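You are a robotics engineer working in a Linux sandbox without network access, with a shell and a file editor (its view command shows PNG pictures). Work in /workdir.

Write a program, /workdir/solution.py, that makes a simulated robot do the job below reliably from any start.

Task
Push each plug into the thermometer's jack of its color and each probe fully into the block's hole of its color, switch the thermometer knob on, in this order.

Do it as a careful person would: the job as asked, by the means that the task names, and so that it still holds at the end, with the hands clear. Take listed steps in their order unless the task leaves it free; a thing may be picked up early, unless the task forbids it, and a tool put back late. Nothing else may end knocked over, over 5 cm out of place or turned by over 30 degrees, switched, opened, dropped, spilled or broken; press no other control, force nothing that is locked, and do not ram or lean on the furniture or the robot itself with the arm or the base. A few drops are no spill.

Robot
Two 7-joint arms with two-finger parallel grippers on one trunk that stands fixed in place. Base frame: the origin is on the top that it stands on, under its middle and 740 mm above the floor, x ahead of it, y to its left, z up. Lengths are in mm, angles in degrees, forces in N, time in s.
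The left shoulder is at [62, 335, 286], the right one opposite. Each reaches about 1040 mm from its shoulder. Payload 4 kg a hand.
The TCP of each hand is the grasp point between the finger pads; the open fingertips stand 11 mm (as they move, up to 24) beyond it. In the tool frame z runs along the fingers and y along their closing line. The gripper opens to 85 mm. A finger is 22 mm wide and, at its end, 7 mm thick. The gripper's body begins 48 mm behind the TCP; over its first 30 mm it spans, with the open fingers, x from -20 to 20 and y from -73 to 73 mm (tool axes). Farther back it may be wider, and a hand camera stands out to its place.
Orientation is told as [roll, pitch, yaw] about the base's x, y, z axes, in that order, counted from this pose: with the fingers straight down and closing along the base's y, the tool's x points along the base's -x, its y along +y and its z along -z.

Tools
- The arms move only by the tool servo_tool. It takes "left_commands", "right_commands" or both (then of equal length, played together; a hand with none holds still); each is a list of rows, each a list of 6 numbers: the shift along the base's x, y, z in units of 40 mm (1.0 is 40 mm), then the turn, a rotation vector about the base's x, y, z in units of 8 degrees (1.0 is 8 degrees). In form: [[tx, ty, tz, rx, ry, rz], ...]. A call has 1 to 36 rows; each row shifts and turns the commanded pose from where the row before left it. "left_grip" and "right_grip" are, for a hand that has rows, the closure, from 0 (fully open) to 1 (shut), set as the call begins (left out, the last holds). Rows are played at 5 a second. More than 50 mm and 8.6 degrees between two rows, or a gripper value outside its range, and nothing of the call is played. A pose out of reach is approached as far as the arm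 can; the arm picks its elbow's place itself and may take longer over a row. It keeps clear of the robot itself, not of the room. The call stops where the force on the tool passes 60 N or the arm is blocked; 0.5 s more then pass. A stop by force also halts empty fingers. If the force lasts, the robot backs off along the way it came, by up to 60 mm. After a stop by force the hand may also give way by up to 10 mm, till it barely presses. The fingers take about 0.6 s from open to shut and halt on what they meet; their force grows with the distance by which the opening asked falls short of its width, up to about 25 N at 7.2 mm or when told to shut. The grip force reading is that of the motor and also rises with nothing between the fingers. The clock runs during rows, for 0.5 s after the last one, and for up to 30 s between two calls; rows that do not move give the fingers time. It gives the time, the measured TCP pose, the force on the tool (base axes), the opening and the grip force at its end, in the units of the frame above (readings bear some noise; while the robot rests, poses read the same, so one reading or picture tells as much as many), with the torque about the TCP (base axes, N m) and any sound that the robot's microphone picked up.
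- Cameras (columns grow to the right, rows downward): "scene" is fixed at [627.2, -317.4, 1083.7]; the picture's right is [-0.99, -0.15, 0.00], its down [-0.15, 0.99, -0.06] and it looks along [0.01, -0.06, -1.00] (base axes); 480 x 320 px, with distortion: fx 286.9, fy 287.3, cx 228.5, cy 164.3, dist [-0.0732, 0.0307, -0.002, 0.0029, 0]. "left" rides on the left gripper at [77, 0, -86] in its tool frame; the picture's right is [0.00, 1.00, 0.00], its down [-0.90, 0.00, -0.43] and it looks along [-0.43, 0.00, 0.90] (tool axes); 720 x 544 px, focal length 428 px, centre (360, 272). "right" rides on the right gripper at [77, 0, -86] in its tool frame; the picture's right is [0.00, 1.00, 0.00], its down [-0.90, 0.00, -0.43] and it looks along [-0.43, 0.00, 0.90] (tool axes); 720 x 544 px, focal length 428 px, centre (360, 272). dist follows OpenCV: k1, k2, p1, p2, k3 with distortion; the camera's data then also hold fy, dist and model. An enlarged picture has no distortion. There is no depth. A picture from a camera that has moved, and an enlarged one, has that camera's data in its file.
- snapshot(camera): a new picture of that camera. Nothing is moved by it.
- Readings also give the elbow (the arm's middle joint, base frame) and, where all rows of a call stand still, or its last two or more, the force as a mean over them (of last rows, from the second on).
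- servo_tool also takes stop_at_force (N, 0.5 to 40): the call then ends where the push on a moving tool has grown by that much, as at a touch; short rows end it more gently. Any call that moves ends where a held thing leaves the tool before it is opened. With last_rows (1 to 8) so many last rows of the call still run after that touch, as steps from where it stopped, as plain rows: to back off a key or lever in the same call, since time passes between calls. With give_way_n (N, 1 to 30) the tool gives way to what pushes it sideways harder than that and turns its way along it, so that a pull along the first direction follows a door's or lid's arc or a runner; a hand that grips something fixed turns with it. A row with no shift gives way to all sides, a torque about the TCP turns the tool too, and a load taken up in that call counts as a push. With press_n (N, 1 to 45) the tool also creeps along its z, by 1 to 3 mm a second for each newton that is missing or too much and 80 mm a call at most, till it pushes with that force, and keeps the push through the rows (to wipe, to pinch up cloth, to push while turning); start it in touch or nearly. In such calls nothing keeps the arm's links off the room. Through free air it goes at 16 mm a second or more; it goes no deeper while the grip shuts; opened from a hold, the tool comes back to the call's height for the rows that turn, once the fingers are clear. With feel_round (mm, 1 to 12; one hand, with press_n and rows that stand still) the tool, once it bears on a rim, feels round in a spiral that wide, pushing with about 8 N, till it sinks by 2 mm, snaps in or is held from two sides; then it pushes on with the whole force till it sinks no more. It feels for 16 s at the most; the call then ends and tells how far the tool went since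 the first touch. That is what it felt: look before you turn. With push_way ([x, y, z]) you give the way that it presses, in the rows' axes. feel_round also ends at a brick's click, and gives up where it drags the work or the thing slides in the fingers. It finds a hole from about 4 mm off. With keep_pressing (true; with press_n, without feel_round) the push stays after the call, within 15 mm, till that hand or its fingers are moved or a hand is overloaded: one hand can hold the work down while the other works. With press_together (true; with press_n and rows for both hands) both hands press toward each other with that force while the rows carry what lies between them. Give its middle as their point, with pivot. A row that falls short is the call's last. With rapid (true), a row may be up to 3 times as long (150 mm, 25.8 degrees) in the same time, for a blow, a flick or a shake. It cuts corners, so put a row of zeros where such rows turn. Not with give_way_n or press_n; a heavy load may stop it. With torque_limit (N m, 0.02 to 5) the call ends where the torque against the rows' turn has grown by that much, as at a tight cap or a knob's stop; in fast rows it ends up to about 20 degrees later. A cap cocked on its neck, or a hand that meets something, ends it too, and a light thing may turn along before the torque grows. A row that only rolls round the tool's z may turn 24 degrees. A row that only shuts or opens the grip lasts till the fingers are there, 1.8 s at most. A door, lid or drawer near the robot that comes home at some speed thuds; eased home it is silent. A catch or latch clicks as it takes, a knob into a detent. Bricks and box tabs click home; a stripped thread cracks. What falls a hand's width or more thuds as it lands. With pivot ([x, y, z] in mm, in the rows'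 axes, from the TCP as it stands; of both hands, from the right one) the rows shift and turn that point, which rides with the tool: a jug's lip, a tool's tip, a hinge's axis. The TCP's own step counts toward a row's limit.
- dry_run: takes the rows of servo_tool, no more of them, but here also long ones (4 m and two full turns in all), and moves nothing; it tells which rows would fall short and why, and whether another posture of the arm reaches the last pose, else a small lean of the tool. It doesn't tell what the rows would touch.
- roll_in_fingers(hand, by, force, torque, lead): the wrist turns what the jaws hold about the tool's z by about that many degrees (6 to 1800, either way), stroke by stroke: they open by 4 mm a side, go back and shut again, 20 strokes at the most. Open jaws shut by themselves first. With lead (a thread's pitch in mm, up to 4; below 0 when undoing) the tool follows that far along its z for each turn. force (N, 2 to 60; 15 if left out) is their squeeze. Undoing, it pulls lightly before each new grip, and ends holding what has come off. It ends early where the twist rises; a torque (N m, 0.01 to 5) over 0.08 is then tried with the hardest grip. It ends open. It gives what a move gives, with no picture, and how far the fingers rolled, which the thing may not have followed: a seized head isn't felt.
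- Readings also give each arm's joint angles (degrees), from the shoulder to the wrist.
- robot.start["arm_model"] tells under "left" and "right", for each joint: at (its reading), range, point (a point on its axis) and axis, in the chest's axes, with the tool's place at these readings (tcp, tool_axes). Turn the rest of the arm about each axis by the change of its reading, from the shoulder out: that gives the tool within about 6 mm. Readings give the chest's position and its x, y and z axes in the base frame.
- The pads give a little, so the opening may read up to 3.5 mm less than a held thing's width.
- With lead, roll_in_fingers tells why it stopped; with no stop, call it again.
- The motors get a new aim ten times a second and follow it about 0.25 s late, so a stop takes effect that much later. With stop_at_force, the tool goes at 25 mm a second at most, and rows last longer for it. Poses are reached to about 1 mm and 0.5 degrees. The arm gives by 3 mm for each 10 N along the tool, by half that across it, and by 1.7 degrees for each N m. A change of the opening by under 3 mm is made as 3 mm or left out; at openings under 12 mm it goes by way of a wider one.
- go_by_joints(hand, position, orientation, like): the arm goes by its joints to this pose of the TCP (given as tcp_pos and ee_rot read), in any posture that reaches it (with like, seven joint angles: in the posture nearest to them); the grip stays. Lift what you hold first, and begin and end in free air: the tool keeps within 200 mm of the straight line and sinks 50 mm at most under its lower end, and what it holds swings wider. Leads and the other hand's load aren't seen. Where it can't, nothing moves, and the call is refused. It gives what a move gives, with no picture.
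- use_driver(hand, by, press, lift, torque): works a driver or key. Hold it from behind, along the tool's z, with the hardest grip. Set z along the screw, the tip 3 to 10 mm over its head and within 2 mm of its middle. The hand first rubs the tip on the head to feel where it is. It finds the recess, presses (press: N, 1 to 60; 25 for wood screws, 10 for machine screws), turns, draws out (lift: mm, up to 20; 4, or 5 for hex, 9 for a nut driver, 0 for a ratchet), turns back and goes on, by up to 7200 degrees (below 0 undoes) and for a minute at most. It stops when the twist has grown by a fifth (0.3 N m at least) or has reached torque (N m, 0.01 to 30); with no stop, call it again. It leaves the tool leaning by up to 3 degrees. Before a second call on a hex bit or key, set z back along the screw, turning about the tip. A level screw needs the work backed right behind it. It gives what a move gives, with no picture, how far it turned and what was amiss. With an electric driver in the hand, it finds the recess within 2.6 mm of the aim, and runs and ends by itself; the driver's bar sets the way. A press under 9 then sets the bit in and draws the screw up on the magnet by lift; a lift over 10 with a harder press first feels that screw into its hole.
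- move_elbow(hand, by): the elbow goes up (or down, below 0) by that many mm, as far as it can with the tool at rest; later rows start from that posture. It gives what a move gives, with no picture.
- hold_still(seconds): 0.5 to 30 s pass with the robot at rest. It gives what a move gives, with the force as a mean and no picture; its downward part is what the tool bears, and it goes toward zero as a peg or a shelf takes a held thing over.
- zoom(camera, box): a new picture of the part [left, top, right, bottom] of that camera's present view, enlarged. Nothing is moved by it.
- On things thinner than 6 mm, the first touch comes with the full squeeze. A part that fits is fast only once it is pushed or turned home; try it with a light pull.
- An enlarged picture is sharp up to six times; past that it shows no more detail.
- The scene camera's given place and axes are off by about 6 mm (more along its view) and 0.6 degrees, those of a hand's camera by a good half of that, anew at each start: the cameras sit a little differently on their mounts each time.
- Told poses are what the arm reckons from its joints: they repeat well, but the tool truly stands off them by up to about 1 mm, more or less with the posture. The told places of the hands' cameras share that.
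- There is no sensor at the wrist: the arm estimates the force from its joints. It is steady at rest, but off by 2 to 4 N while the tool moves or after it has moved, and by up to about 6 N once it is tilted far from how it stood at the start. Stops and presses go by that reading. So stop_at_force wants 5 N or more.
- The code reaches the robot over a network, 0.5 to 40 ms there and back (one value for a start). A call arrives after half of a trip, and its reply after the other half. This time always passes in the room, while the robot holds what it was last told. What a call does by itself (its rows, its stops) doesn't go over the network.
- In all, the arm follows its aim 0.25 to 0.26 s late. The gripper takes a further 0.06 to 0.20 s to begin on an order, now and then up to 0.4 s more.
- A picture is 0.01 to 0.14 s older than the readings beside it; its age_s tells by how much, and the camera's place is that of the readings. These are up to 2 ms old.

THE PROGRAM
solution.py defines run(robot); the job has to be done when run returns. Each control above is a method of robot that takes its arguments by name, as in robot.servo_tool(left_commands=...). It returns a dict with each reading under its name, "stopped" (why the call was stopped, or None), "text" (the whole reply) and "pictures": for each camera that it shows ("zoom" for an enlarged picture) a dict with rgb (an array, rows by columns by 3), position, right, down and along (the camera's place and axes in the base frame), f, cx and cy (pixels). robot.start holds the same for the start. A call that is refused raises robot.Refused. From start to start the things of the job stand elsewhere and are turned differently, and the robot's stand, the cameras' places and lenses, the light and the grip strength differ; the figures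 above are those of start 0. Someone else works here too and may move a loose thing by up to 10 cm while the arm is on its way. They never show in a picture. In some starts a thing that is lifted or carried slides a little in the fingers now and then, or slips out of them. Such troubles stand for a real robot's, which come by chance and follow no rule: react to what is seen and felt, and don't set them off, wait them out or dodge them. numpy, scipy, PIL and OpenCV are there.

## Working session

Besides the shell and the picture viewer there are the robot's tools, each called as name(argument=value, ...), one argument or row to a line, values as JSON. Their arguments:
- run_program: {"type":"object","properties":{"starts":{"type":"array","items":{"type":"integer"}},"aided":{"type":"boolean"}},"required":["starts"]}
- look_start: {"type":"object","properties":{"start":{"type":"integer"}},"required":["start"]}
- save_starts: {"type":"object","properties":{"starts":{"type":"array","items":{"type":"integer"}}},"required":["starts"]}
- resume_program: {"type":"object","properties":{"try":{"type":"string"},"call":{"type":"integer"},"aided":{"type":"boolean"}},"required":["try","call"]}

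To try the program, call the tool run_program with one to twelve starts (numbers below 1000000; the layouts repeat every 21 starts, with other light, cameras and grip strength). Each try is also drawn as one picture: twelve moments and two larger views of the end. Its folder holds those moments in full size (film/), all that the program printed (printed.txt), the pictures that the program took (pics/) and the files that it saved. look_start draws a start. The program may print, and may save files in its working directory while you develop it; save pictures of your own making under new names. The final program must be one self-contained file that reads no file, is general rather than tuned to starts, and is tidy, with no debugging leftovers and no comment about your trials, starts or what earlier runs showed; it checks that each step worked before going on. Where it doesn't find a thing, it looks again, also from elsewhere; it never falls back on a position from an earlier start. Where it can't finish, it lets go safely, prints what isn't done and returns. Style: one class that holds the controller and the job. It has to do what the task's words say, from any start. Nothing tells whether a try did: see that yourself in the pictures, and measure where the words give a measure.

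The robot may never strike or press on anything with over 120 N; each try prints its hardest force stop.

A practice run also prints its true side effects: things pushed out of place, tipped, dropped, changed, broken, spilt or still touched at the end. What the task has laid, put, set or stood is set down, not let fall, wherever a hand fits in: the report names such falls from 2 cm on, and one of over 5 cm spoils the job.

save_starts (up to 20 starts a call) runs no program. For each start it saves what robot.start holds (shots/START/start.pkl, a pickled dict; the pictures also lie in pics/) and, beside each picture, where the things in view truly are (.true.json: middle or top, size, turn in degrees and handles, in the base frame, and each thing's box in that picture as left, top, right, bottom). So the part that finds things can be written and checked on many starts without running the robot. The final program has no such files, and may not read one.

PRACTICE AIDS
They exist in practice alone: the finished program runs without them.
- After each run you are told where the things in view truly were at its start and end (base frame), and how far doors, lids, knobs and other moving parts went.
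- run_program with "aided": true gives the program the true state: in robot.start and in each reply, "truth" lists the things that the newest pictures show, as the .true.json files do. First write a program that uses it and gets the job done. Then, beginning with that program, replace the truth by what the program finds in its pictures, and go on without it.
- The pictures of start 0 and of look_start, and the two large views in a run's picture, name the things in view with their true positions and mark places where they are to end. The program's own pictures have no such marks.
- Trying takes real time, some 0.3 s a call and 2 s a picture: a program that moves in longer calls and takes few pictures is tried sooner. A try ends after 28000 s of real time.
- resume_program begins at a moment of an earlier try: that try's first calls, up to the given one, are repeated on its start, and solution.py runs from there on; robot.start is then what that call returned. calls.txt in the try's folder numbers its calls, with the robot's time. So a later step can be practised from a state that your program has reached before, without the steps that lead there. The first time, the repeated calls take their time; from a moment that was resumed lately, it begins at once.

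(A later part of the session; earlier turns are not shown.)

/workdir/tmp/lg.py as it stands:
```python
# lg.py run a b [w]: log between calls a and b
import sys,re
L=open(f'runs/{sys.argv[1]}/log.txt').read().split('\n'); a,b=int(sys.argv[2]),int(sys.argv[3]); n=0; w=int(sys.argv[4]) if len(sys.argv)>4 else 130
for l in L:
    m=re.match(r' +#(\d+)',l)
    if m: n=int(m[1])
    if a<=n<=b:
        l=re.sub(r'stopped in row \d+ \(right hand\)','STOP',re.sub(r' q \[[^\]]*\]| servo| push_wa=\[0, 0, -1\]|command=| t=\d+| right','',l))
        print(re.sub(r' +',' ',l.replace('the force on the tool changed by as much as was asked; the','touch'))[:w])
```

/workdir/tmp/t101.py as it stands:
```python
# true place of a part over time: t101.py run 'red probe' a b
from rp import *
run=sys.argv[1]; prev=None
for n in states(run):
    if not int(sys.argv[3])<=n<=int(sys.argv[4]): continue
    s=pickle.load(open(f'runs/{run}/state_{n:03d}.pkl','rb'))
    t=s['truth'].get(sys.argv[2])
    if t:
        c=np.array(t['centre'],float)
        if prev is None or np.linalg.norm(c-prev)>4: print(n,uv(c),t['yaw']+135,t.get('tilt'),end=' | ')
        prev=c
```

```bash
cd /workdir && cat src/d_move.py | head -c 29000
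```

```text
    # ------------------------------------------------------------------ reach and clearance

    def posture(self, pose, spare=0.0):
        """Joint angles for a pose with the forearm unrolled; None near a limit or singularity."""
        tcp, axes = pose
        line = tcp - self.hand * axes[:, 2] - self.shoulder
        reach = np.linalg.norm(line)
        if not 300 < reach < self.upper + self.fore - 9 - spare:
            return None
        at_shoulder, at_wrist = (np.degrees(np.arccos((a * a + reach ** 2 - b * b) / (2 * a * reach)))
                                 for a, b in ((self.upper, self.fore), (self.fore, self.upper)))
        bend = self.angle_between(line, axes[:, 2]) - at_wrist
        if not -40 < bend < 112 - spare / 2:
            return None
        hinge = self.unit(np.cross(line, axes[:, 2]))
        arm = self.turn(hinge, -at_shoulder) @ line / reach
        roll = np.degrees(np.arctan2(axes[:, 0] @ hinge, -axes[:, 1] @ hinge))
        if abs(roll) > 160 - spare or arm[2] < -0.2:
            return None
        swing = self.bearing(arm)
        twist = np.degrees(np.arctan2(hinge @ np.cross(self.heading(swing + 90), arm),
                                      hinge @ self.heading(swing + 90)))
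        return np.array([swing, self.angle_between(arm, UP), twist, at_shoulder + at_wrist, 0, bend, roll])

    def strain(self, pose):
        """A cost for poses close to the shoulder, or with the wrist straight or rolled far."""
        joints = self.posture(pose)
        return 1.5 * max(0, joints[3] - 108) + 0.5 * max(0, 10 - joints[5]) + max(0, -100 - joints[6])

    def hand_balls(self, opening):
        """Balls (x, y, z, radius in the tool frame) that cover the fingers, and the rest."""
        tip, half = self.finger_reach(opening), opening / 2
        fingers = [(x, side * (half + 3.5), tip - z, 4.5)
                   for x, side, z in product((-7, 0, 7), (-1, 1), (4, 12, 20, 28))]
        body = [(0, side * y, z, radius) for side in (-1, 1) for y, z, radius in (
            (half + 9, tip - 32, 12), (half + 17, tip - 54, 14), (half / 2 + 38, -55, 15),
            (52, -74, 17), (24, -68, 21), (0, -68, 21))]
        body += [(x, y, z, 6) for x, y, z in product((75, 93), (-9, 9), (-106, -84))]
        body += [(58, y, -148, 26) for y in (-26, 0, 26)]
        body += [(-42, y, z, 15) for y, z in product((-10, 10), (-97, -120))]
        body += [(0, 0, -z, 46) for z in range(125, 330, 40)]
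        return np.array(fingers, float), np.array(body, float)

    def rod_distance(self, points, part, tail=10.0):
        """How far points are from the surface of a part and of a straight `tail` of its cord."""
        size = self.PARTS[part.kind]
        offset = points - part.centre
        along = offset @ part.axis
        return np.min([np.linalg.norm(offset - np.clip(along, low, high)[:, None] * part.axis, axis=1) - radius
                       for low, high, radius in ((3 - size.half, size.half, size.radius),
                                                 (-size.half - size.pin, size.half + tail, 2.2))], 0)

    def clearance(self, pose, balls, table=True):
        """The least gap between balls on the tool and the table, wall, racks and seated parts."""
        points = pose[0] + balls[:, :3] @ pose[1].T
        gaps = [points[:, 2] if table else np.full(len(points), np.inf)]
        if self.table:
            inward = (points - self.table.front) @ self.table.inward
            gaps.append(self.TABLE_DEPTH - inward)
            # Nothing is known of the room beside the table, so the arm does not stretch out there.
            gaps.append(np.maximum(inward + 110, 850 - np.linalg.norm((points - self.shoulder)[:, :2], axis=1)))
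        boxes = [(self.on_rack(rack, 0, (rack.back - rack.front) / 2), rack.yaw, self.RACK_HALF,
                  (rack.back + rack.front) / 2, rack.top) for rack in self.racks.values()]
        if "plug" in self.racks:
            meter = self.racks["plug"]
            boxes.append((self.on_rack(meter, *self.KNOB_PLACE), meter.yaw, 8, 15, self.KNOB_TOP))
        for centre, yaw, length, width, top in boxes:
            local = np.abs((points - centre) @ self.turn(UP, yaw)) - (length, width, 0)
            local[:, 2] = points[:, 2] - top
            gaps.append(np.linalg.norm(np.maximum(local, 0), axis=1) + np.minimum(local.max(1), 0))
        gaps += [self.rod_distance(points, self.seated_part(*name)) for name in self.seated]
        return float((np.min(gaps, 0) - balls[:, 3]).min())

    @staticmethod
    def between(start, end, about, step, turn=7.5):
        """Poses from after `start` up to `end` that carry the tool's point `about` straight."""
        first, last = (tcp + axes @ about for tcp, axes in (start, end))
        spin = Rotation.from_matrix(end[1] @ start[1].T).as_rotvec(degrees=True)
        length = np.linalg.norm(last - first) + np.radians(np.linalg.norm(spin)) * np.linalg.norm(about)
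        count = int(max(1, np.ceil(length / step), np.ceil(np.linalg.norm(spin) / turn)))
        shares = np.arange(1, count + 1) / count
        turned = Rotation.from_rotvec(np.outer(shares, spin), degrees=True).as_matrix() @ start[1]
        return [(first + share * (last - first) - axes @ about, axes) for share, axes in zip(shares, turned)]

    def drawn_in(self, poses, about, centre, limit):
        """The poses, shifted level so that the tool's point `about` strays no farther from
        `centre` than `limit`, or than it is in the first or last of them."""
        offsets = [tcp + axes @ about - centre for tcp, axes in poses]
        limit = max(limit, np.linalg.norm(offsets[0]), np.linalg.norm(offsets[-1]))
        excess = [np.linalg.norm(offset[:2]) - np.sqrt(max(limit ** 2 - offset[2] ** 2, 0)) for offset in offsets]
        return [(tcp - max(over, 0) * self.unit(offset * (1, 1, 0)), axes)
                for (tcp, axes), offset, over in zip(poses, offsets, excess)]

    def raised(self, pose, level, draw, ease):
        """A pose lifted to `level`, drawn toward the shoulder and eased toward an unbent wrist."""
        tcp, axes = pose
        lift, outward = max(level - tcp[2], 0), self.unit((tcp - self.shoulder) * (1, 1, 0))
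        easy = self.unit(outward / 2 - UP)
        tilt = self.turn(self.unit(np.cross(axes[:, 2], easy)),
                         ease * min(lift / 80, 1) * self.angle_between(axes[:, 2], easy))
        return tcp + lift * UP - outward * min(draw, lift / 2), tilt @ axes

    def route(self, goal, height):
        """Poses that lead to the goal at `height` or as much above it as needed; None if none."""
        start, balls = (self.tcp, self.axes), np.vstack(self.hand_balls(self.opening))
        if self.held:
            size = self.PARTS[self.held.kind]
            rod = self.held.centre + np.outer(np.linspace(2 - size.half - size.pin, size.half, 9), self.held.axis)
            balls = np.vstack([balls, np.c_[rod, np.full(9, 3.0)]])
        margin = min(8.0, self.clearance(start, balls) - 1.5, self.clearance(goal, balls) - 1.5)
        middle = (start[0] + goal[0]) / 2
        outward = self.unit((middle - self.shoulder) * (1, 1, 0))
        upright = (self.shoulder * (1, 1, 0) + outward * min(540, (middle - self.shoulder) @ outward)
                   + middle[2] * UP, self.leaning(outward, UP, 0))
        for ease, via, rise, draw in product((0, 0.4, 0.8), ([], [upright]), (0, 30, 70, 120, 180), (0, 60)):
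            level = max(height, min(start[0][2], goal[0][2])) + rise
            stops = [start] + [self.raised(pose, level, draw, ease) for pose in [start] + via + [goal]] + [goal]
            poses = [start] + [pose for a, b in zip(stops, stops[1:]) if a[0] is not b[0]
                               for pose in self.between(a, b, np.zeros(3), 22 if self.held else 36)]
            poses = self.drawn_in(poses, -self.hand * UP, self.shoulder, self.upper + self.fore - 25)
            if self.held and (self.held.colour, "plug") in self.seated:
                poses = self.drawn_in(poses, self.held.centre + 30 * self.held.axis,
                                      self.socket(self.racks["plug"], self.held.colour) + 40 * UP, self.SLACK_REACH)
            poses = [pose for a, b in zip(poses, poses[1:]) for pose in self.between(a, b, np.zeros(3), 45, 8)]
            joints = [self.posture(pose) for pose in poses]
            wound = np.sum(self.wrap(np.diff([self.bearing(axes[:, 1]) for _, axes in poses])))
            if (all(q is not None for q in joints[6:] + joints[-1:]) and not (self.held and abs(wound) > 240)
                    and np.all(np.abs(np.diff([q[6] for q in joints if q is not None])) < 60)
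                    and all(self.clearance(pose, balls) >= margin for pose in poses)):
                return poses
        return None

    # ------------------------------------------------------------------ motion

    def read(self, reply):
        self.opening, self.joints = reply["right_grip_width"], reply["right_joint angles"]
        self.force, self.hinges = np.array(reply["right_force"], float), self.joint_axes(self.joints)
        axes = Rotation.from_euler("xyz", reply["right_ee_rot"], degrees=True).as_matrix() @ self.DOWNWARD
        self.tcp, self.axes = self.corrected((np.array(reply["right_tcp_pos"]), axes), self.hinges, self.offsets)
        return reply

    def play(self, poses, rest=0, **options):
        """Leads the tool through poses, then rests for some rows. Returns the last reply."""
        rows, (tcp, axes) = [], (self.tcp, self.axes)
        for pose in poses:
            spin = Rotation.from_matrix(pose[1] @ axes.T).as_rotvec(degrees=True)
            rows.append([*((pose[0] - tcp) / 40).tolist(), *(spin / 8).tolist()])
            tcp, axes = pose
        rows += [[0.0] * 6] * rest
        for first in range(0, len(rows), 36):
            reply = self.read(self.robot.servo_tool(right_commands=rows[first:first + 36], **options))
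            self.snapped |= "snap" in reply["text"]
            if reply["stopped"]:
                break
        return reply

    def move(self, pose, step=20.0, about=(0.0, 0.0, 0.0), **options):
        return self.play(self.between((self.tcp, self.axes), pose, np.array(about), step), **options)

    def shift(self, offset, step=20.0, **options):
        return self.move((self.tcp + offset, self.axes), step, **options)

    def settle(self, pose, about):
        """Moves to a pose and trims what the arm misses sideways at the tool's point `about`."""
        self.move(pose, about=about, rest=1)
        for _ in range(2):
            miss = (pose[0] + pose[1] @ about - self.tcp - self.axes @ about) * (1, 1, 0)
            if np.linalg.norm(miss) < 0.8:
                break
            self.shift(miss, rest=1)

    def open_to(self, width):
        return self.play([], rest=3, right_grip=float(np.clip(1 - width / 85, 0, 1)))

    def open_wide(self):
        """Opens the empty hand. Fingers that lie level among cords first dip and draw out lengthwise,
        so that a cord on them slides off."""
        tips, back = self.tcp + self.axes @ self.PADS, -self.axes[:, 2] * (1, 1, 0)
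        for lean in (55, 45, 35) if self.axes[2, 2] > -0.5 else ():
            axes = self.leaning(UP, self.unit(back), lean)
            poses = [(tips - axes @ self.PADS - draw * axes[:, 2], axes) for draw in (10, 90)]
            if all(self.posture(pose, 6) is not None for pose in poses):
                self.play(self.between((self.tcp, self.axes), poses[0], self.PADS, 20) + self.between(*poses, self.PADS, 20))
                break
        self.open_to(85)

    def load(self):
        """How hard the hand bears down, against the reading before it last felt its way down."""
        return self.force[2] - self.unloaded[2]

    def press(self, force, poses=(), rest=6, **options):
        self.play(poses, rest, press_n=float(np.clip(force + self.unloaded[2], 1, 45)), push_way=[0, 0, -1], **options)

    def ease_off(self):
        """Takes back a press, which otherwise outlasts its call."""
        self.press(3)

    def lower(self, depth, early, step=3.0):
        """Lowers the hand till it touches something. True if it did.

        The force reading can jump as the arm sets off, so a touch in the first `early` mm
        only counts when it comes again.
        """
        top, self.unloaded = self.tcp[2], self.force
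        for _ in range(3):
            touched = self.shift((top - depth - self.tcp[2]) * UP, step, stop_at_force=6)["stopped"]
            if not touched or top - self.tcp[2] > early:
                break
        return bool(touched)

    def travel(self, goal, height=0.0):
        """Goes to a pose by a clear route."""
        for _ in range(5):
            poses = self.route(goal, height)
            if poses:
                stopped = self.play(poses, rest=1)["stopped"] or ""
                if not stopped and 2 < np.linalg.norm(self.tcp - goal[0]) < 12:
                    self.move(goal, rest=1)
                self.check_hold()
                if np.linalg.norm(self.tcp - goal[0]) < 5 and np.trace(self.axes.T @ goal[1]) > 2.997:
                    return
                # A tug of the cord reads as if the part had left the fingers.
                if "left the tool" in stopped:
                    continue
            elif self.held:
                break
            self.unwind(self.tcp * (1, 1, 0) + max(self.tcp[2], 190) * UP, self.axes)
        raise self.Setback("the hand does not get where it is sent")

    def unwind(self, tcp, axes):
        """Lifts the hand and takes it to a pose, or near it, with the arm in its usual posture."""
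        self.shift(max(0, 190 - self.tcp[2]) * UP)
        if abs(self.joints[2]) > 45:
            with suppress(self.robot.Refused):
                self.read(self.robot.move_elbow(hand="right", by=300))
        angles = Rotation.from_matrix(axes @ self.DOWNWARD).as_euler("xyz", degrees=True)
        for draw in (0, 60, 120):
            place = tcp + draw * self.unit((self.shoulder - tcp) * (1, 1, 0))
            joints = self.posture((place, axes))
            if joints is None:
                continue
            for like in (joints.tolist(), self.joints):
                with suppress(self.robot.Refused):
                    self.read(self.robot.go_by_joints(hand="right", position=place.tolist(),
                                                      orientation=angles.tolist(), like=like))
                    return

    def go_home(self):
        """Takes the empty hand high over the table's edge, and the arm into its usual posture."""
        outward = self.unit((self.racks["plug"].centre - self.shoulder) * (1, 1, 0))
        home = self.shoulder + 560 * outward + 40 * UP, self.leaning(UP, -outward, 48)
        with suppress(self.Setback):
            self.travel(home, self.safe_height())
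        if np.abs(self.posture(home) - self.joints).max() > 45:
            self.unwind(*home)

    def holding(self):
        return bool(self.held) and self.opening > 0.6 * self.held_width - 1.1

    def check_hold(self):
        if self.held and not self.holding():
            raise self.Setback("it slipped from the fingers")

    # ------------------------------------------------------------------ looking about

    def look(self):
        return self.view_of(self.robot.snapshot(camera="right")["pictures"]["right"])

    def look_closely(self, view, point):
        """An enlarged picture of a point of the tool frame, which an ordinary view helps to aim."""
        x, y = self.project(view, view.tool[0] + view.tool[1] @ point).round().astype(int).tolist()
        y = min(y, view.shade.shape[0] - 45)
        return self.view_of(self.robot.zoom(camera="right", box=[x - 60, y - 45, x + 60, y + 45])["pictures"]["zoom"])

    def safe_height(self):
        """How high the empty hand travels to pass over the cords of what is seated."""
        return max([120.0] + [self.RACKS[kind].top + 150 for _, kind in self.seated])

    def look_at(self, target, distance, tilt=12.0, swing=0.0):
        """Takes a picture of a place from about that distance, tilt and swing round it."""
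        _, lift, swivel, _, roll, bend, _ = self.joints
        if self.racks and (lift < -10 or abs(swivel) > 60 or abs(roll) > 90 or bend < 0):
            self.go_home()
        home = self.table.yaw - 90 if self.table else self.bearing(self.shoulder - target)
        balls = np.vstack(self.hand_balls(self.opening))
        choices = product((0, 40, 90, 160), (0, -12, 12, 24), (0, -25, 25, -50, 50, -75))
        for farther, steeper, aside in sorted(choices, key=lambda c: c[0] / 3 + abs(c[1]) + abs(c[2]) / 3):
            side, slant = self.heading(home + swing + aside), np.radians(tilt + steeper)
            axes = self.leaning(UP, side, 74.5 - tilt - steeper)
            camera = target + (distance + farther) * (UP * np.cos(slant) + side * np.sin(slant))
            pose = camera - axes @ self.CAMERA, axes
            if (self.posture(pose, 10) is not None and self.clearance(pose, balls) > 30
                    and self.route(pose, self.safe_height())):
                self.travel(pose, self.safe_height())
                return self.look()
        raise self.Setback("no place to look from")

    def update_racks(self, view):
        """Measures anew the racks that the view shows, and returns their kinds."""
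        seen = set()
        for kind, rack in self.racks.items():
            for half in (10, 130):
                found = self.find_rack(view, kind, rack.centre, half, rack)
                found = found and self.refine_rack(view, found)
                if found:
                    self.racks[kind] = found
                    seen.add(kind)
                    break
        return seen

    def survey(self):
        """Finds the thermometer, the block and the table, and calibrates the hand camera."""
        for direction in (5, -20, 30, 5):
            target = (self.shoulder + 520 * self.heading(direction)) * (1, 1, 0)
            view = self.look_at(target, 520, 10 if direction else 25)
            racks = {kind: self.find_rack(view, kind, target, 320) for kind in self.RACKS}
            table = all(racks.values()) and self.find_table(view, racks["plug"])
            if table:
                break
        else:
            raise self.Setback("the thermometer and the block are not to be seen")
        self.racks, self.table = racks, table
        middle = sum(rack.centre for rack in racks.values()) / 2
        views = [view] + [self.look_at(middle, *stance)
                          for stance in ((300, 15, 0), (300, 8, 45), (280, 25, -60), (240, 42, 0))]
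        for kind, rack in racks.items():
            found = filter(None, (self.find_rack(view, kind, rack.centre, 60) for view in views))
            self.racks[kind] = max(found, key=lambda seen: seen.faintest)
        mount, offsets, error = self.calibrate(views)
        if error > 0.6 or min(rack.faintest for rack in self.racks.values()) < 0.4:
            raise self.Setback("the pictures of the sockets do not agree")
        self.mount, self.offsets = mount, offsets
        for view in views:
            view.origin, view.axes = self.mounted(view, mount, offsets)
        self.play([], rest=1)
        self.update_racks(views[1])
        self.table = self.find_table(views[0], self.racks["plug"]) or self.table

    def note_parts(self, view, colours):
        """Remembers where the view shows loose parts, and returns the names of those."""
        found = {}
        for colour in colours:
            for part in reversed(self.find_parts(view, colour)):
                found[colour, part.kind] = part
        self.loose.update(found)
        return set(found)

    def table_point(self, along, inward):
        """A point of the table, measured along it from the thermometer and in from its edge."""
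        middle = (self.racks["plug"].centre - self.table.front) @ self.table.along
        return self.table.front + (middle + along) * self.table.along + inward * self.table.inward

    def sweep(self, wanted, looks=1):
        """Looks over the table, part by part, till all the wanted parts have been seen."""
        self.loose, self.overview = {}, []
        for along, inward, distance, tilt, swing in ((-90, 190, 460, 8, 0), (230, 180, 430, 15, -30),
                                                     (0, 230, 380, 0, 0), (-200, 200, 380, 15, 40),
                                                     (380, 220, 400, 20, -45), (0, 80, 380, 25, 0)):
            view = self.look_at(self.table_point(along, inward), distance, tilt, swing)
            self.update_racks(view)
            self.note_parts(view, self.COLOURS)
            self.overview.append(view)
            if set(wanted) <= set(self.loose) and len(self.overview) >= looks:
                break
```

```bash
cd /workdir && export PYTHONPATH=$PYTHONPATH:tmp && python tmp/ev2.py 044_start140 | head -120; ls runs/044_start140 | head; ls runs/044_start140/film
```

```text
044_start140 
21 purple plug 40 lay(509,91,120) 55 seat snap out=-1 felt=-0.1 
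87 green plug 109 seat snap out=-0.5 felt=-0.1 
139 yellow plug 162 lay(769,51,0) 176 seat snap out=1 felt=-0.0 
206 red plug 232 lay(749,51,0) 250 seat snap out=-0.5 felt=0.2 
280 red probe park 300 lay(432,109,23) 
303 yellow probe park 321 examine 329 examine 
334 blue plug 355 lay(769,51,0) 373 seat feel snap out=-1 felt=0.1 
404 blue probe park 425 lay(563,57,11) 428 check_row out=-1 out=1 out=0.5 out=-0.5 out=0 
431 green probe 448 seat arch-1 pt=0.4,0. snap out=1 felt=-0.0 
479 purple probe 497 seat arch-1 pt=-0.1,0.2 out=1 out=2 snap felt=0.5 out=0 felt=0.0 
546 blue probe 565 seat arch1 pt=0.5,0.4 snap out=-0.5 felt=0.1 
599 yellow probe 603 turn(green,80) 630 examine 637 examine 642 tow 642 haul 646 !! haul_in there is no way to grip it 
646 yellow probe 664 examine 671 examine 676 tow 676 haul 680 !! haul_in there is no way to grip it 
680 red probe 698 seat arch1 pt=-1.1,-1.1 snap out=-2 out=0 felt=0.0 
742 yellow probe 746 turn(red,-80) 774 examine 784 examine 789 tow 789 haul 793 !! haul_in there is no way to grip it 
793 yellow probe 805 examine 811 tow 811 haul 815 !! haul_in there is no way to grip it 
815 yellow probe 833 examine 840 examine 845 tow 845 haul 849 !! haul_in there is no way to grip it 
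849 yellow probe 867 examine 874 examine 879 tow 879 haul 883 !! haul_in there is no way to grip it
calls.txt
film
film.png
log.txt
pics
printed.txt
solution.py
state_003.pkl
state_005.pkl
state_007.pkl
00_0s.png
01_55s.png
02_102s.png
03_163s.png
04_258s.png
05_405s.png
06_563s.png
07_730s.png
08_907s.png
09_1119s.png
10_1377s.png
11_1613s.png
```

```bash
cd /workdir && export PYTHONPATH=$PYTHONPATH:tmp && python tmp/t101.py 044_start140 'yellow probe' 0 340 | head -60; python tmp/lg.py 044_start140 300 334 170 | head -70; cat tmp/raw.py; ls runs/044_start140/pics | sed -n 60,110p | tr '\n' ' '
```

```text
3 [888.8  81.3   7. ] 66.0 90 | 178 [884.6  72.8   7. ] 291.0 90 | 180 [893.1  77.1   7. ] 280.0 90 | 307 [709.2 255.3   7. ] 174.0 90 |  #300 20 [408.9 99.5 54. ] F [2.9 1.6 2.6] w 4.0 
> let_go (<red probe c=[432.1 109.3 7. ] hd=23 sl=0>)
 #301 12 stop_at=6 [408.8 99.8 25.1] F [2.8 2.1 1.7] w 4.0 STOP: touch
 #302 3 grip=0.79 [408.8 99.6 25.1] F [2.8 1.6 1.6] w 18.0 
 #303 4 [428.8 108.3 91. ] F [1.6 2.2 0.3] w 18.0 
> park ((yellow,probe))
 #304 3 grip=0.0 [428.9 108.4 90.9] F [1.7 2. 0.5] w 85.2 
> sweep (((yellow,probe)),2)
> go_home ()
 #305 27 [694.9 178. 325. ] F [-0.6 -1.8 0.8] w 85.2 
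 #306 10 [618.4 90.6 345.7] F [-0.5 -0.1 1.5] w 85.2 
 #307 snapshot
 #308 11 [871.7 65.9 301.6] F [ 0.5 -0.8 2.7] w 85.2 
 #309 snapshot
loose (<red probe c=[433.5 108.5 7. ] hd=21 sl=0 m=0.06>,<yellow probe c=[678.2 259.9 7. ] hd=176 sl=-0 m=0.10>,<green probe c=[437. 193.6 7. ] hd=14 sl=0 m=0.06>,<purple
> inspect ((yellow,probe))
 #310 12 [677.9 188.4 144.3] F [1.6 0.5 1.5] w 85.2 
 #311 snapshot
> sweep (((yellow,probe)))
 #312 10 [618.2 91.1 345.6] F [ 0.1 -1.2 1.6] w 85.2 
 #313 snapshot
loose (<red probe c=[433.6 108.4 7. ] hd=21 sl=0 m=0.07>,<yellow probe c=[679.1 259.7 7. ] hd=176 sl=-0 m=0.11>,<green probe c=[437.1 193.6 7. ] hd=14 sl=0 m=0.06>,<purpl
 #314 10 [679. 188.5 144.9] F [-0.7 -0.6 2.1] w 85.2 
 #315 snapshot
> sweep (((yellow,probe)),3)
 #316 10 [617.8 90.7 345.2] F [-0.6 -1.1 1.3] w 85.2 
 #317 snapshot
 #318 11 [871.7 66. 302.3] F [-0.6 -1. 0.9] w 85.2 
 #319 snapshot
 #320 9 [708.5 180. 276.2] F [0.8 0.3 1.2] w 85.2 
 #321 snapshot
loose (<red probe c=[434.3 109.1 7. ] hd=22 sl=0 m=0.08>,<yellow probe c=[678.1 260. 7. ] hd=175 sl=-0 m=0.11>,<green probe c=[437.5 194. 7. ] hd=14 sl=0 m=0.07>,<purple 
> examine ((yellow,probe),<yellow probe c=[678.1 260. 7. ] hd=175 sl=-0 m=0.11>,<view 319>)
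 #322 12 [599.4 194.5 122.8] F [-0.1 -1.7 1.4] w 85.2 
 #323 snapshot
> go_home ()
 #324 9 [695.9 177.9 325.3] F [-0.8 -1.9 0.8] w 85.2 
 #325 18 [755.9 194.5 121.5] F [0. 2.1 1.8] w 85.2 
 #326 2 [756. 194.5 123.7] F [0.4 2.1 1.7] w 85.2 
 #327 snapshot
< examine <yellow probe c=[678.8 259.4 7. ] hd=175 sl=-0 m=0.14>
 truth [709.2 255.3 7. ] hd 174.0 tilt 90 err [-0.6 1.6 0.1]
 #328 12 [678.3 188.8 145.1] F [-0.6 -0.5 1.6] w 85.2 
 #329 snapshot
< inspect (<yellow probe c=[678.8 259.4 7. ] hd=175 sl=-0 m=0.14>,<view 329>)
 truth [709.2 255.3 7. ] hd 174.0 tilt 90 err [-0.6 1.6 0.1]
< choose_grip None
> examine ((yellow,probe),<yellow probe c=[678.8 259.4 7. ] hd=175 sl=-0 m=0.14>,<view 329>)
 #330 12 [599.9 192.8 123.4] F [-0.8 -2.5 1. ] w 85.2 
 #331 snapshot
> go_home ()
 #332 9 [695. 178.8 325.4] F [-0.3 -3.1 0.1] w 85.2 
 #333 18 [757. 193.3 122.2] F [-1.3 1.6 2.6] w 85.2 
 #334 snapshot
< examine <yellow probe c=[678.9 259.3 7. ] hd=175 sl=-0 m=0.15>
 truth [709.2 255.3 7. ] hd 174.0 tilt 90 err [-0.4 1.4 0.1]
< choose_grip None
> make_room (<yellow probe c=[678.9 259.3 7. ] hd=175 sl=-0 m=0.15>,<view 329>)
< choose_grip None
< make_room False
> install ((blue,plug))
> clear_socket ((blue,plug))
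# raw.py scale cols run:n,n ...
import sys,cv2,numpy as np
from pv import pic
s,c=float(sys.argv[1]),int(sys.argv[2]); ims=[]
for a in sys.argv[3:]:
    r,ns=a.split(':')
    for n in ns.split(','):
        im=cv2.imread(pic(r,int(n))); im=(255*(im/255.)**0.75).astype(np.uint8); im=cv2.resize(im,(int(720*s),int(544*s)),interpolation=cv2.INTER_AREA); cv2.putText(im,f'{r[9:]}:{n}',(3,14),0,0.5,(0,255,255),1); ims.append(im)
while len(ims)%c: ims.append(ims[0]*0)
cv2.imwrite('tmp/a.png',np.vstack([np.hstack(ims[i:i+c]) for i in range(0,len(ims),c)]))
137_right.png 139_right.json 139_right.png 159_right.json 159_right.png 173_right.json 173_right.png 176_right.json 176_right.png 178_right.json 178_right.png 181_right.json 181_right.png 183_right.json 183_right.png 186_right.json 186_right.png 193_right.json 193_right.png 200_right.json 200_right.png 203_right.json 203_right.png 210_right.json 210_right.png 212_right.json 212_right.png 214_right.json 214_right.png 234_right.json 234_right.png 248_right.json 248_right.png 251_right.json 251_right.png 253_right.json 253_right.png 255_right.json 255_right.png 258_right.json 258_right.png 260_right.json 260_right.png 263_right.json 263_right.png 269_right.json 269_right.png 281_right.json 281_right.png 284_right.json 284_right.png 
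```

```bash
cd /workdir && export PYTHONPATH=$PYTHONPATH:tmp && python tmp/raw.py 0.7 3 044_start140:181,214,281,309,311,321 
```

```text
(no output)
```

View /workdir/tmp/a.png

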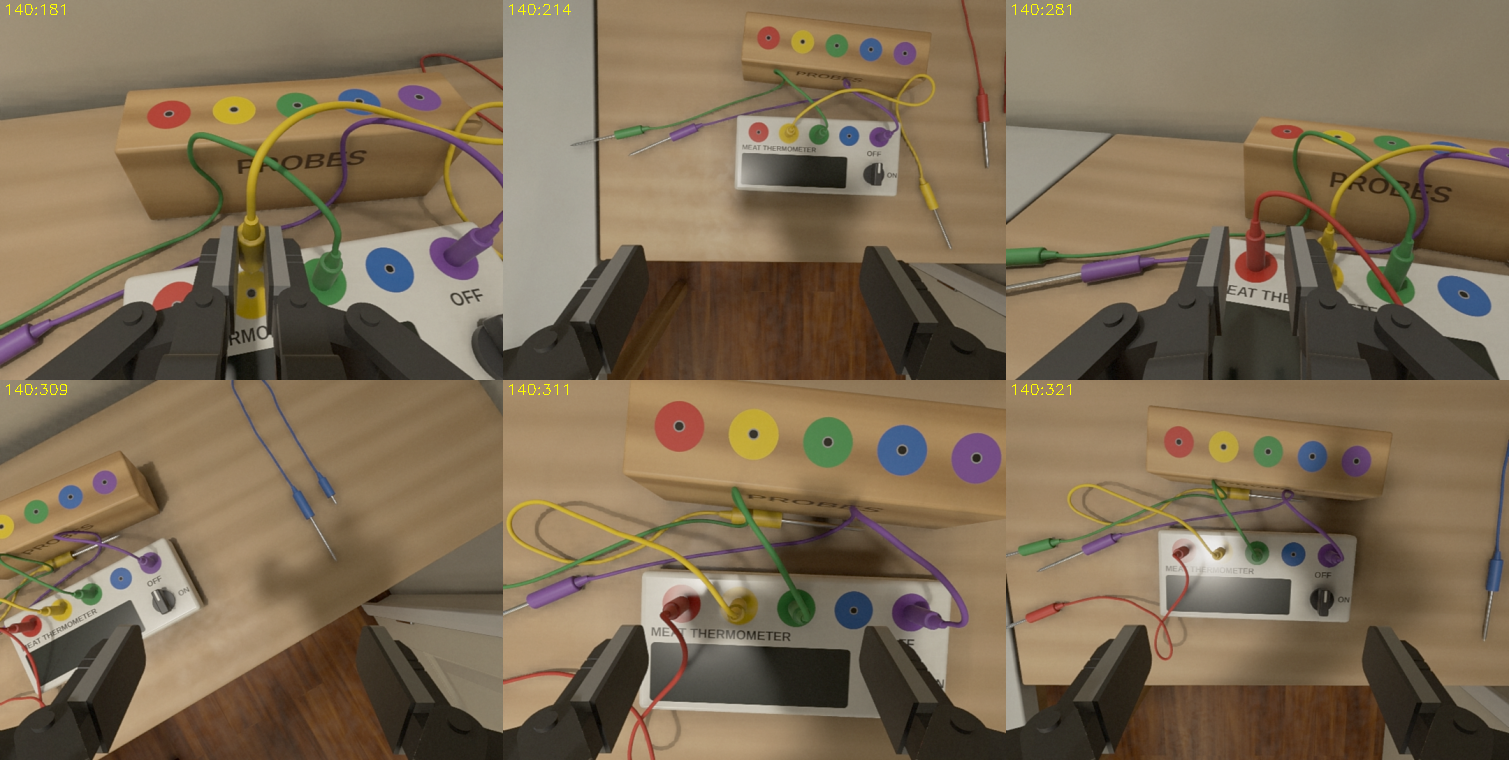

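```bash
cd /workdir && export PYTHONPATH=$PYTHONPATH:tmp && python tmp/lg.py 044_start140 280 303 170 | head -60; python tmp/raw.py 0.7 3 044_start140:234,248,251,284,286,288; ls runs/044_start140/pics | grep -E '^(28|29|30)' | tr '\n' ' '
```

```text
 #280 3 [632.4 131.3 94.3] F [-3.3 -1.3 3.7] w 26.7 
< push_on_end 0.28
> park ((red,probe))
 #281 11 [638.5 86.5 176.9] F [-0.9 -0.2 1.4] w 26.7 
 #282 3 grip=0.0 [638.5 86.7 176.7] F [-0.9 -0.1 1.4] w 85.2 
> sweep (((red,probe)),2)
> go_home ()
 #283 11 [696. 179.4 326.1] F [-0.2 -1.5 1.1] w 85.2 
 #284 10 [618.2 89.9 344.3] F [-0.2 -1.3 0.6] w 85.2 
 #285 snapshot
 #286 11 [871.2 66.3 302.3] F [-0.2 -0.7 1.2] w 85.2 
 #287 snapshot
loose (<red probe c=[865. 173.9 7. ] hd=-59 sl=0 m=0.05>,<yellow probe c=[879.4 105.3 7. ] hd=113 sl=-0 m=0.15>,<green probe c=[435.3 195.1 7. ] hd=12 sl=0 m=0.06>,<purpl
> inspect ((red,probe))
 #288 9 [863.7 102.7 143.6] F [ 0.4 -1.3 1.5] w 85.2 
 #289 snapshot
< inspect (<red probe c=[864.9 174. 7. ] hd=-59 sl=0 m=0.06>,<view 289>)
 truth [849.9 199.4 7. ] hd 299.0 tilt 89 err [-0.4 0.4 -0. ]
< choose_grip <grip -45 180 -35 r0 cost 60>
> hover (<red probe c=[864.9 174. 7. ] hd=-59 sl=0 m=0.06>,<view 289>,<grip -45 180 -35 r0 cost 60>)
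 #290 3 grip=0.47 [863.7 102.7 144. ] F [ 0.5 -1.2 1.6] w 45.3 
 #291 11 [851.2 196.2 79.7] F [-0.9 0.1 2.3] w 45.3 
 #292 snapshot
< hover <red probe c=[864.7 174.2 7. ] hd=-59 sl=0 m=0.06>
 truth [849.9 199.4 7. ] hd 299.0 tilt 89 err [-0.8 0.4 -0. ]
> pick (<red probe c=[864.7 174.2 7. ] hd=-59 sl=0 m=0.06>,<grip -45 180 -35 r0 cost -1>)
 #293 3 grip=0.82 [851.1 195.9 79.9] F [-0.3 -0.6 2.3] w 15.2 
 #294 3 [851.3 195.7 41.4] F [-0.2 -0.5 2.9] w 15.2 
 #295 7 stop_at=6 [851.9 195.6 25.8] F [-0.5 -1.3 7.4] w 15.5 
 #296 4 grip=1.0 [852.3 195.5 24.5] F [-0.3 -1.1 7. ] w 4.0 
 #297 4 [851.1 195.9 67.3] F [-1.2 -0.1 2. ] w 4.0 
 #298 snapshot
< snagged False
> lay_down ()
 #299 23 [560.9 199.7 341.6] F [-1.1 -0.3 1.7] w 4.0 
 #300 20 [408.9 99.5 54. ] F [2.9 1.6 2.6] w 4.0 
> let_go (<red probe c=[432.1 109.3 7. ] hd=23 sl=0>)
 #301 12 stop_at=6 [408.8 99.8 25.1] F [2.8 2.1 1.7] w 4.0 STOP: touch
 #302 3 grip=0.79 [408.8 99.6 25.1] F [2.8 1.6 1.6] w 18.0 
 #303 4 [428.8 108.3 91. ] F [1.6 2.2 0.3] w 18.0 
> park ((yellow,probe))
281_right.json 281_right.png 284_right.json 284_right.png 290_right.json 290_right.png 292_right.json 292_right.png 295_right.json 295_right.png 
```

```bash
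cd /workdir && cat tmp/sc.py; cat src/x_film.py
```

```text
import sys,glob,cv2,numpy as np,os
ims=[]
for r in sys.argv[1:]:
    for p in sorted(glob.glob(f'runs/{r}/pics/*_scene.png'),key=lambda s:int(os.path.basename(s).split('_')[0]))[0:9]:
        if os.path.basename(p).startswith('000'): continue
        im=cv2.imread(p)[40:300,40:380]; im=cv2.resize((255*(im/255.)**0.8).astype(np.uint8),None,fx=1.15,fy=1.15,interpolation=cv2.INTER_CUBIC); cv2.putText(im,r[9:]+' '+os.path.basename(p),(3,12),0,0.45,(0,255,255),1); ims.append(im)
cv2.imwrite('tmp/a.png',np.vstack([np.hstack(ims[i:i+4]) for i in range(0,len(ims)-3,4)]))

_lift0,_travel0,_row0=ThermometerJob.lift_clear,ThermometerJob.travel,ThermometerJob.check_row
def _lift(self,c):
    self._film=True
    try: _lift0(self,c)
    finally: self._film=False
def _travel(self,*a):
    _travel0(self,*a)
    if getattr(self,'_film',0) and self.held: self.robot.snapshot(camera='scene')
ThermometerJob.lift_clear,ThermometerJob.travel=_lift,_travel

_run0=ThermometerJob.run
def _run(self):
    _run0(self); self.look_at(self.table_point(0,230),330,10)
ThermometerJob.run=_run
```

```bash
cd /workdir && export PYTHONPATH=$PYTHONPATH:tmp && python tmp/raw.py 0.7 3 044_start140:236,285,287,289,292,298 
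```

```text
(no output)
```

View /workdir/tmp/a.png

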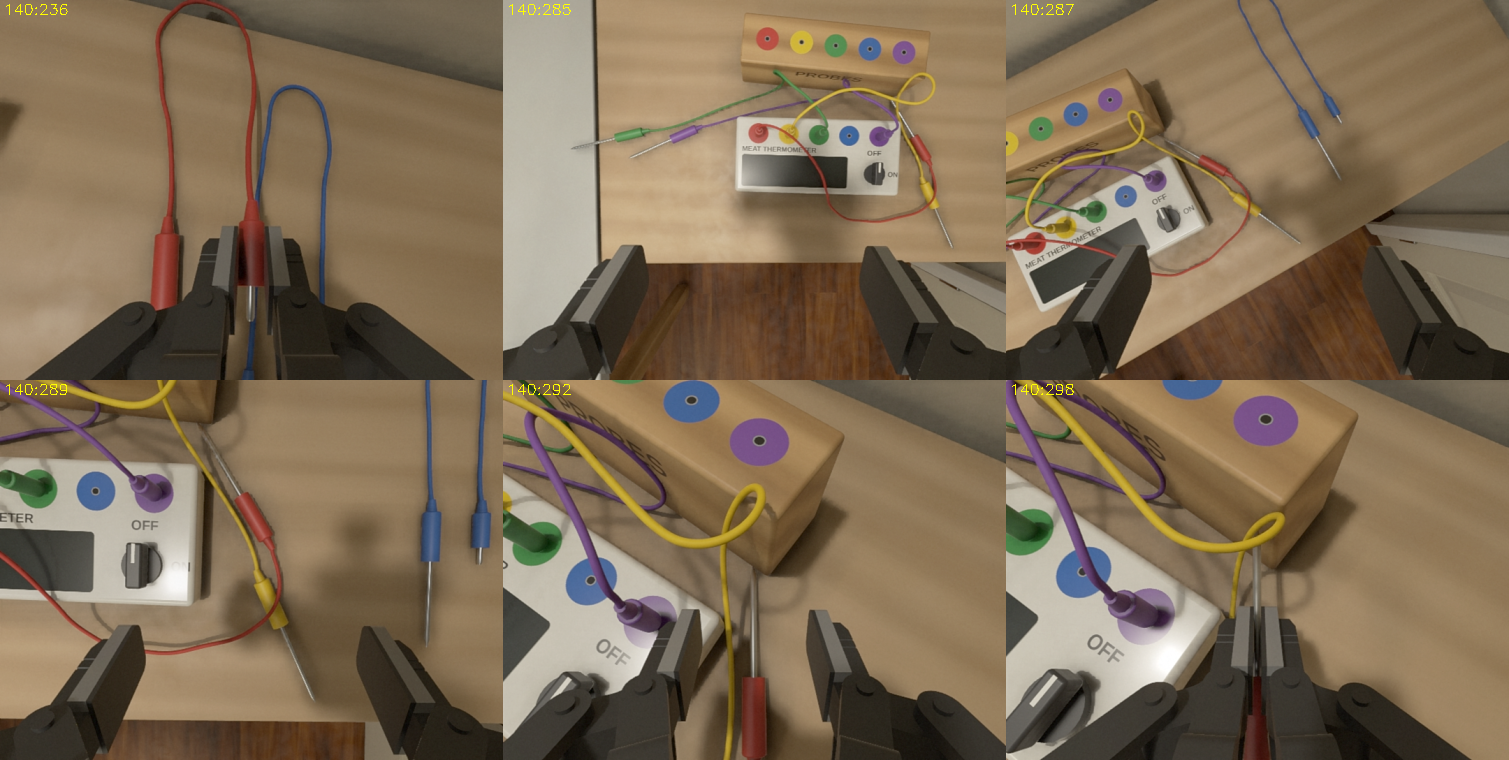

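```bash
cd /workdir && export PYTHONPATH=$PYTHONPATH:tmp && python tmp/ev2.py 044_start141 | head -40;  python tmp/t101.py 044_start141 'yellow probe' 0 1100 | head -60; python tmp/lg.py 044_start141 265 300 170 | grep -E 'snapshot|^[<>]' | head -50
```

```text
044_start141 
21 purple plug 39 seat snap out=1 felt=0.3 
69 green plug 91 seat snap out=-0.5 felt=0.4 
118 yellow plug 129 lift_clear 156 lay(874,189,82) 174 seat feel snap out=0 felt=0.3 
202 red plug 227 lay(741,61,0) 244 seat feel snap out=-0.5 felt=0.7 
271 red probe park 293 lay(427,76,27) 
296 yellow probe park 344 examine 350 examine 355 examine 
360 blue plug 380 lay(758,51,0) 399 seat out=1.5 out=2 snap felt=0.6 out=-0.5 out=-0.5 felt=0.6 
452 blue probe park 473 lay(783,43,157) 476 check_row out=-2 out=-1 out=-2 out=-1 out=1 
479 green probe 504 lay(514,43,12) 518 seat arch-1 pt=0.4,-0.2 snap out=0.5 felt=0.5 
549 purple probe 569 lay(919,62,162) 583 seat arch-1 pt=-0.,-0.5 snap out=-0.5 felt=0.4 
614 blue probe 618 turn(purple,80) 646 seat arch1 pt=-0.1,-0.2 snap out=0.5 out=0 felt=0.5 
686 yellow probe 690 turn(green,80) 745 examine 750 examine 755 examine 760 tow 760 haul 764 !! haul_in there is no way to grip it 
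764 yellow probe 810 examine 815 examine 820 examine 825 tow 825 haul 830 !! haul_in there is no way to grip it 
830 red probe 833 turn(green,80) 845 turn(green,80) 872 seat arch-1 884 brush 896 brush pt=0.1,-0.2 snap out=-0.5 out=-0.5 felt=0.4 
934 yellow probe 938 turn(purple,80) 950 turn(purple,80) 987 lay(461,97,22) 1002 seat arch1 1014 brush pt=None snap out=0.5 out=-0.5 felt=0.3 1057 check_row out=-0.5 out=-1.5 out=0.5 out=-1.5 out=-0.5 1061 check_row out=-0.5 out=-1 out=-1 out=0 out=0.5 1064 switch
3 [870.4 159.1   7. ] 82.0 90 | 146 [870.4 159.1  49. ] 82.0 90 | 161 [871.9 159.1   7. ] 78.0 89 | 174 [864.8 153.4  16. ] 65.0 97 | 176 [867.6 120.9   7. ] 107.0 90 | 246 [849.2 105.4   7. ] 285.0 90 | 276 [843.6 103.9   7. ] 284.0 90 | 291 [837.2 101.8   7. ] 281.0 90 | 985 [839.3 101.1  50. ] 285.0 90 | 992 [441.9  82.7   7. ] 200.0 90 | 1002 [441.9  81.3  51. ] 200.0 90 | 1004 [668.2 143.5 193. ] 290.0 1 | 1006 [636.4 165.5 194. ] 275.0 1 | 1008 [685.9 280.  162. ] 275.0 0 | 1025 [675.3 287.8 144. ] 270.0 2 | 1042 [680.2 287.1  70. ] 271.0 0 | < push_on_end 0.71
> park ((red,probe))
> sweep (((red,probe)),2)
> go_home ()
 #276 snapshot
> go_home ()
 #279 snapshot
> inspect ((red,probe))
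 #281 snapshot
< inspect (<red probe c=[857.5 112.3 7. ] hd=-66 sl=0 m=0.11>,<view 281>)
< choose_grip <grip 0 0 9 r0 cost 6>
> hover (<red probe c=[857.5 112.3 7. ] hd=-66 sl=0 m=0.11>,<view 281>,<grip 0 0 9 r0 cost 6>)
 #284 snapshot
< hover <red probe c=[856.9 113. 7. ] hd=-66 sl=-0 m=0.14>
> pick (<red probe c=[856.9 113. 7. ] hd=-66 sl=-0 m=0.14>,<grip 0 0 9 r0 cost -1>)
 #291 snapshot
< snagged False
> lay_down ()
> let_go (<red probe c=[427.9 76. 7. ] hd=27 sl=0>)
> park ((yellow,probe))
> sweep (((yellow,probe)),2)
 #299 snapshot
> go_home ()
```

```bash
cd /workdir && export PYTHONPATH=$PYTHONPATH:tmp && python tmp/lg.py 044_start141 296 360 150 | grep -E 'snapshot|^[<>]|loose' | tr '\n' '|' | cut -c1-3000; python tmp/raw.py 0.7 3 044_start141:281,299,302,304,344,972
```

```text
> park ((yellow,probe))|> sweep (((yellow,probe)),2)| #299 snapshot|> go_home ()| #302 snapshot| #304 snapshot| #306 snapshot|> go_home ()| #309 snapshot| #311 snapshot|loose (<red probe c=[431.9 79. 7. ] hd=31 sl=-0 m=0.08>,<purple probe c=[556.6 266.3 7. ] hd=54 sl=0 m=0.06>,<blue plug c=[1099.3 201.3 6. ] hd=102 sl|> inspect ((yellow,probe))|> sweep (((yellow,probe)))|> go_home ()| #314 snapshot| #316 snapshot| #318 snapshot| #320 snapshot| #323 snapshot| #325 snapshot|loose (<red probe c=[432.3 79.2 7. ] hd=31 sl=-0 m=0.09>,<purple probe c=[556.7 266.1 7. ] hd=54 sl=-0 m=0.06>,<blue plug c=[1099.4 201.2 6. ] hd=102 |> sweep (((yellow,probe)))| #327 snapshot| #329 snapshot|loose (<red probe c=[431.8 79.9 7. ] hd=32 sl=-0 m=0.08>,<purple probe c=[556.9 266.2 7. ] hd=54 sl=0 m=0.05>,<yellow probe c=[830. 136.4 7. ] hd=106 | #331 snapshot|> sweep (((yellow,probe)),3)| #333 snapshot| #335 snapshot| #337 snapshot| #339 snapshot|> go_home ()| #342 snapshot| #344 snapshot|loose (<red probe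 c=[431.8 79.1 7. ] hd=32 sl=-0 m=0.08>,<purple probe c=[559.3 269.6 7. ] hd=-124 sl=0 m=0.14>,<blue plug c=[1099.2 201.6 6. ] hd=102|> examine ((yellow,probe),<yellow probe c=[829.7 137.2 7. ] hd=106 sl=0 m=0.26>,<view 335>)|> go_home ()| #347 snapshot|> go_home ()| #350 snapshot|< examine None|> examine ((yellow,probe),<yellow probe c=[839.5 147.3 7. ] hd=123 sl=0 m=0.34>,<view 337>)| #352 snapshot|> go_home ()| #355 snapshot|< examine None|> examine ((yellow,probe),<yellow probe c=[833.4 132.7 7. ] hd=91 sl=-0 m=0.36>,<view 344>)| #357 snapshot|> go_home ()| #360 snapshot|< examine None|< inspect (None,None)|> install ((blue,plug))|> clear_socket ((blue,plug))|
```

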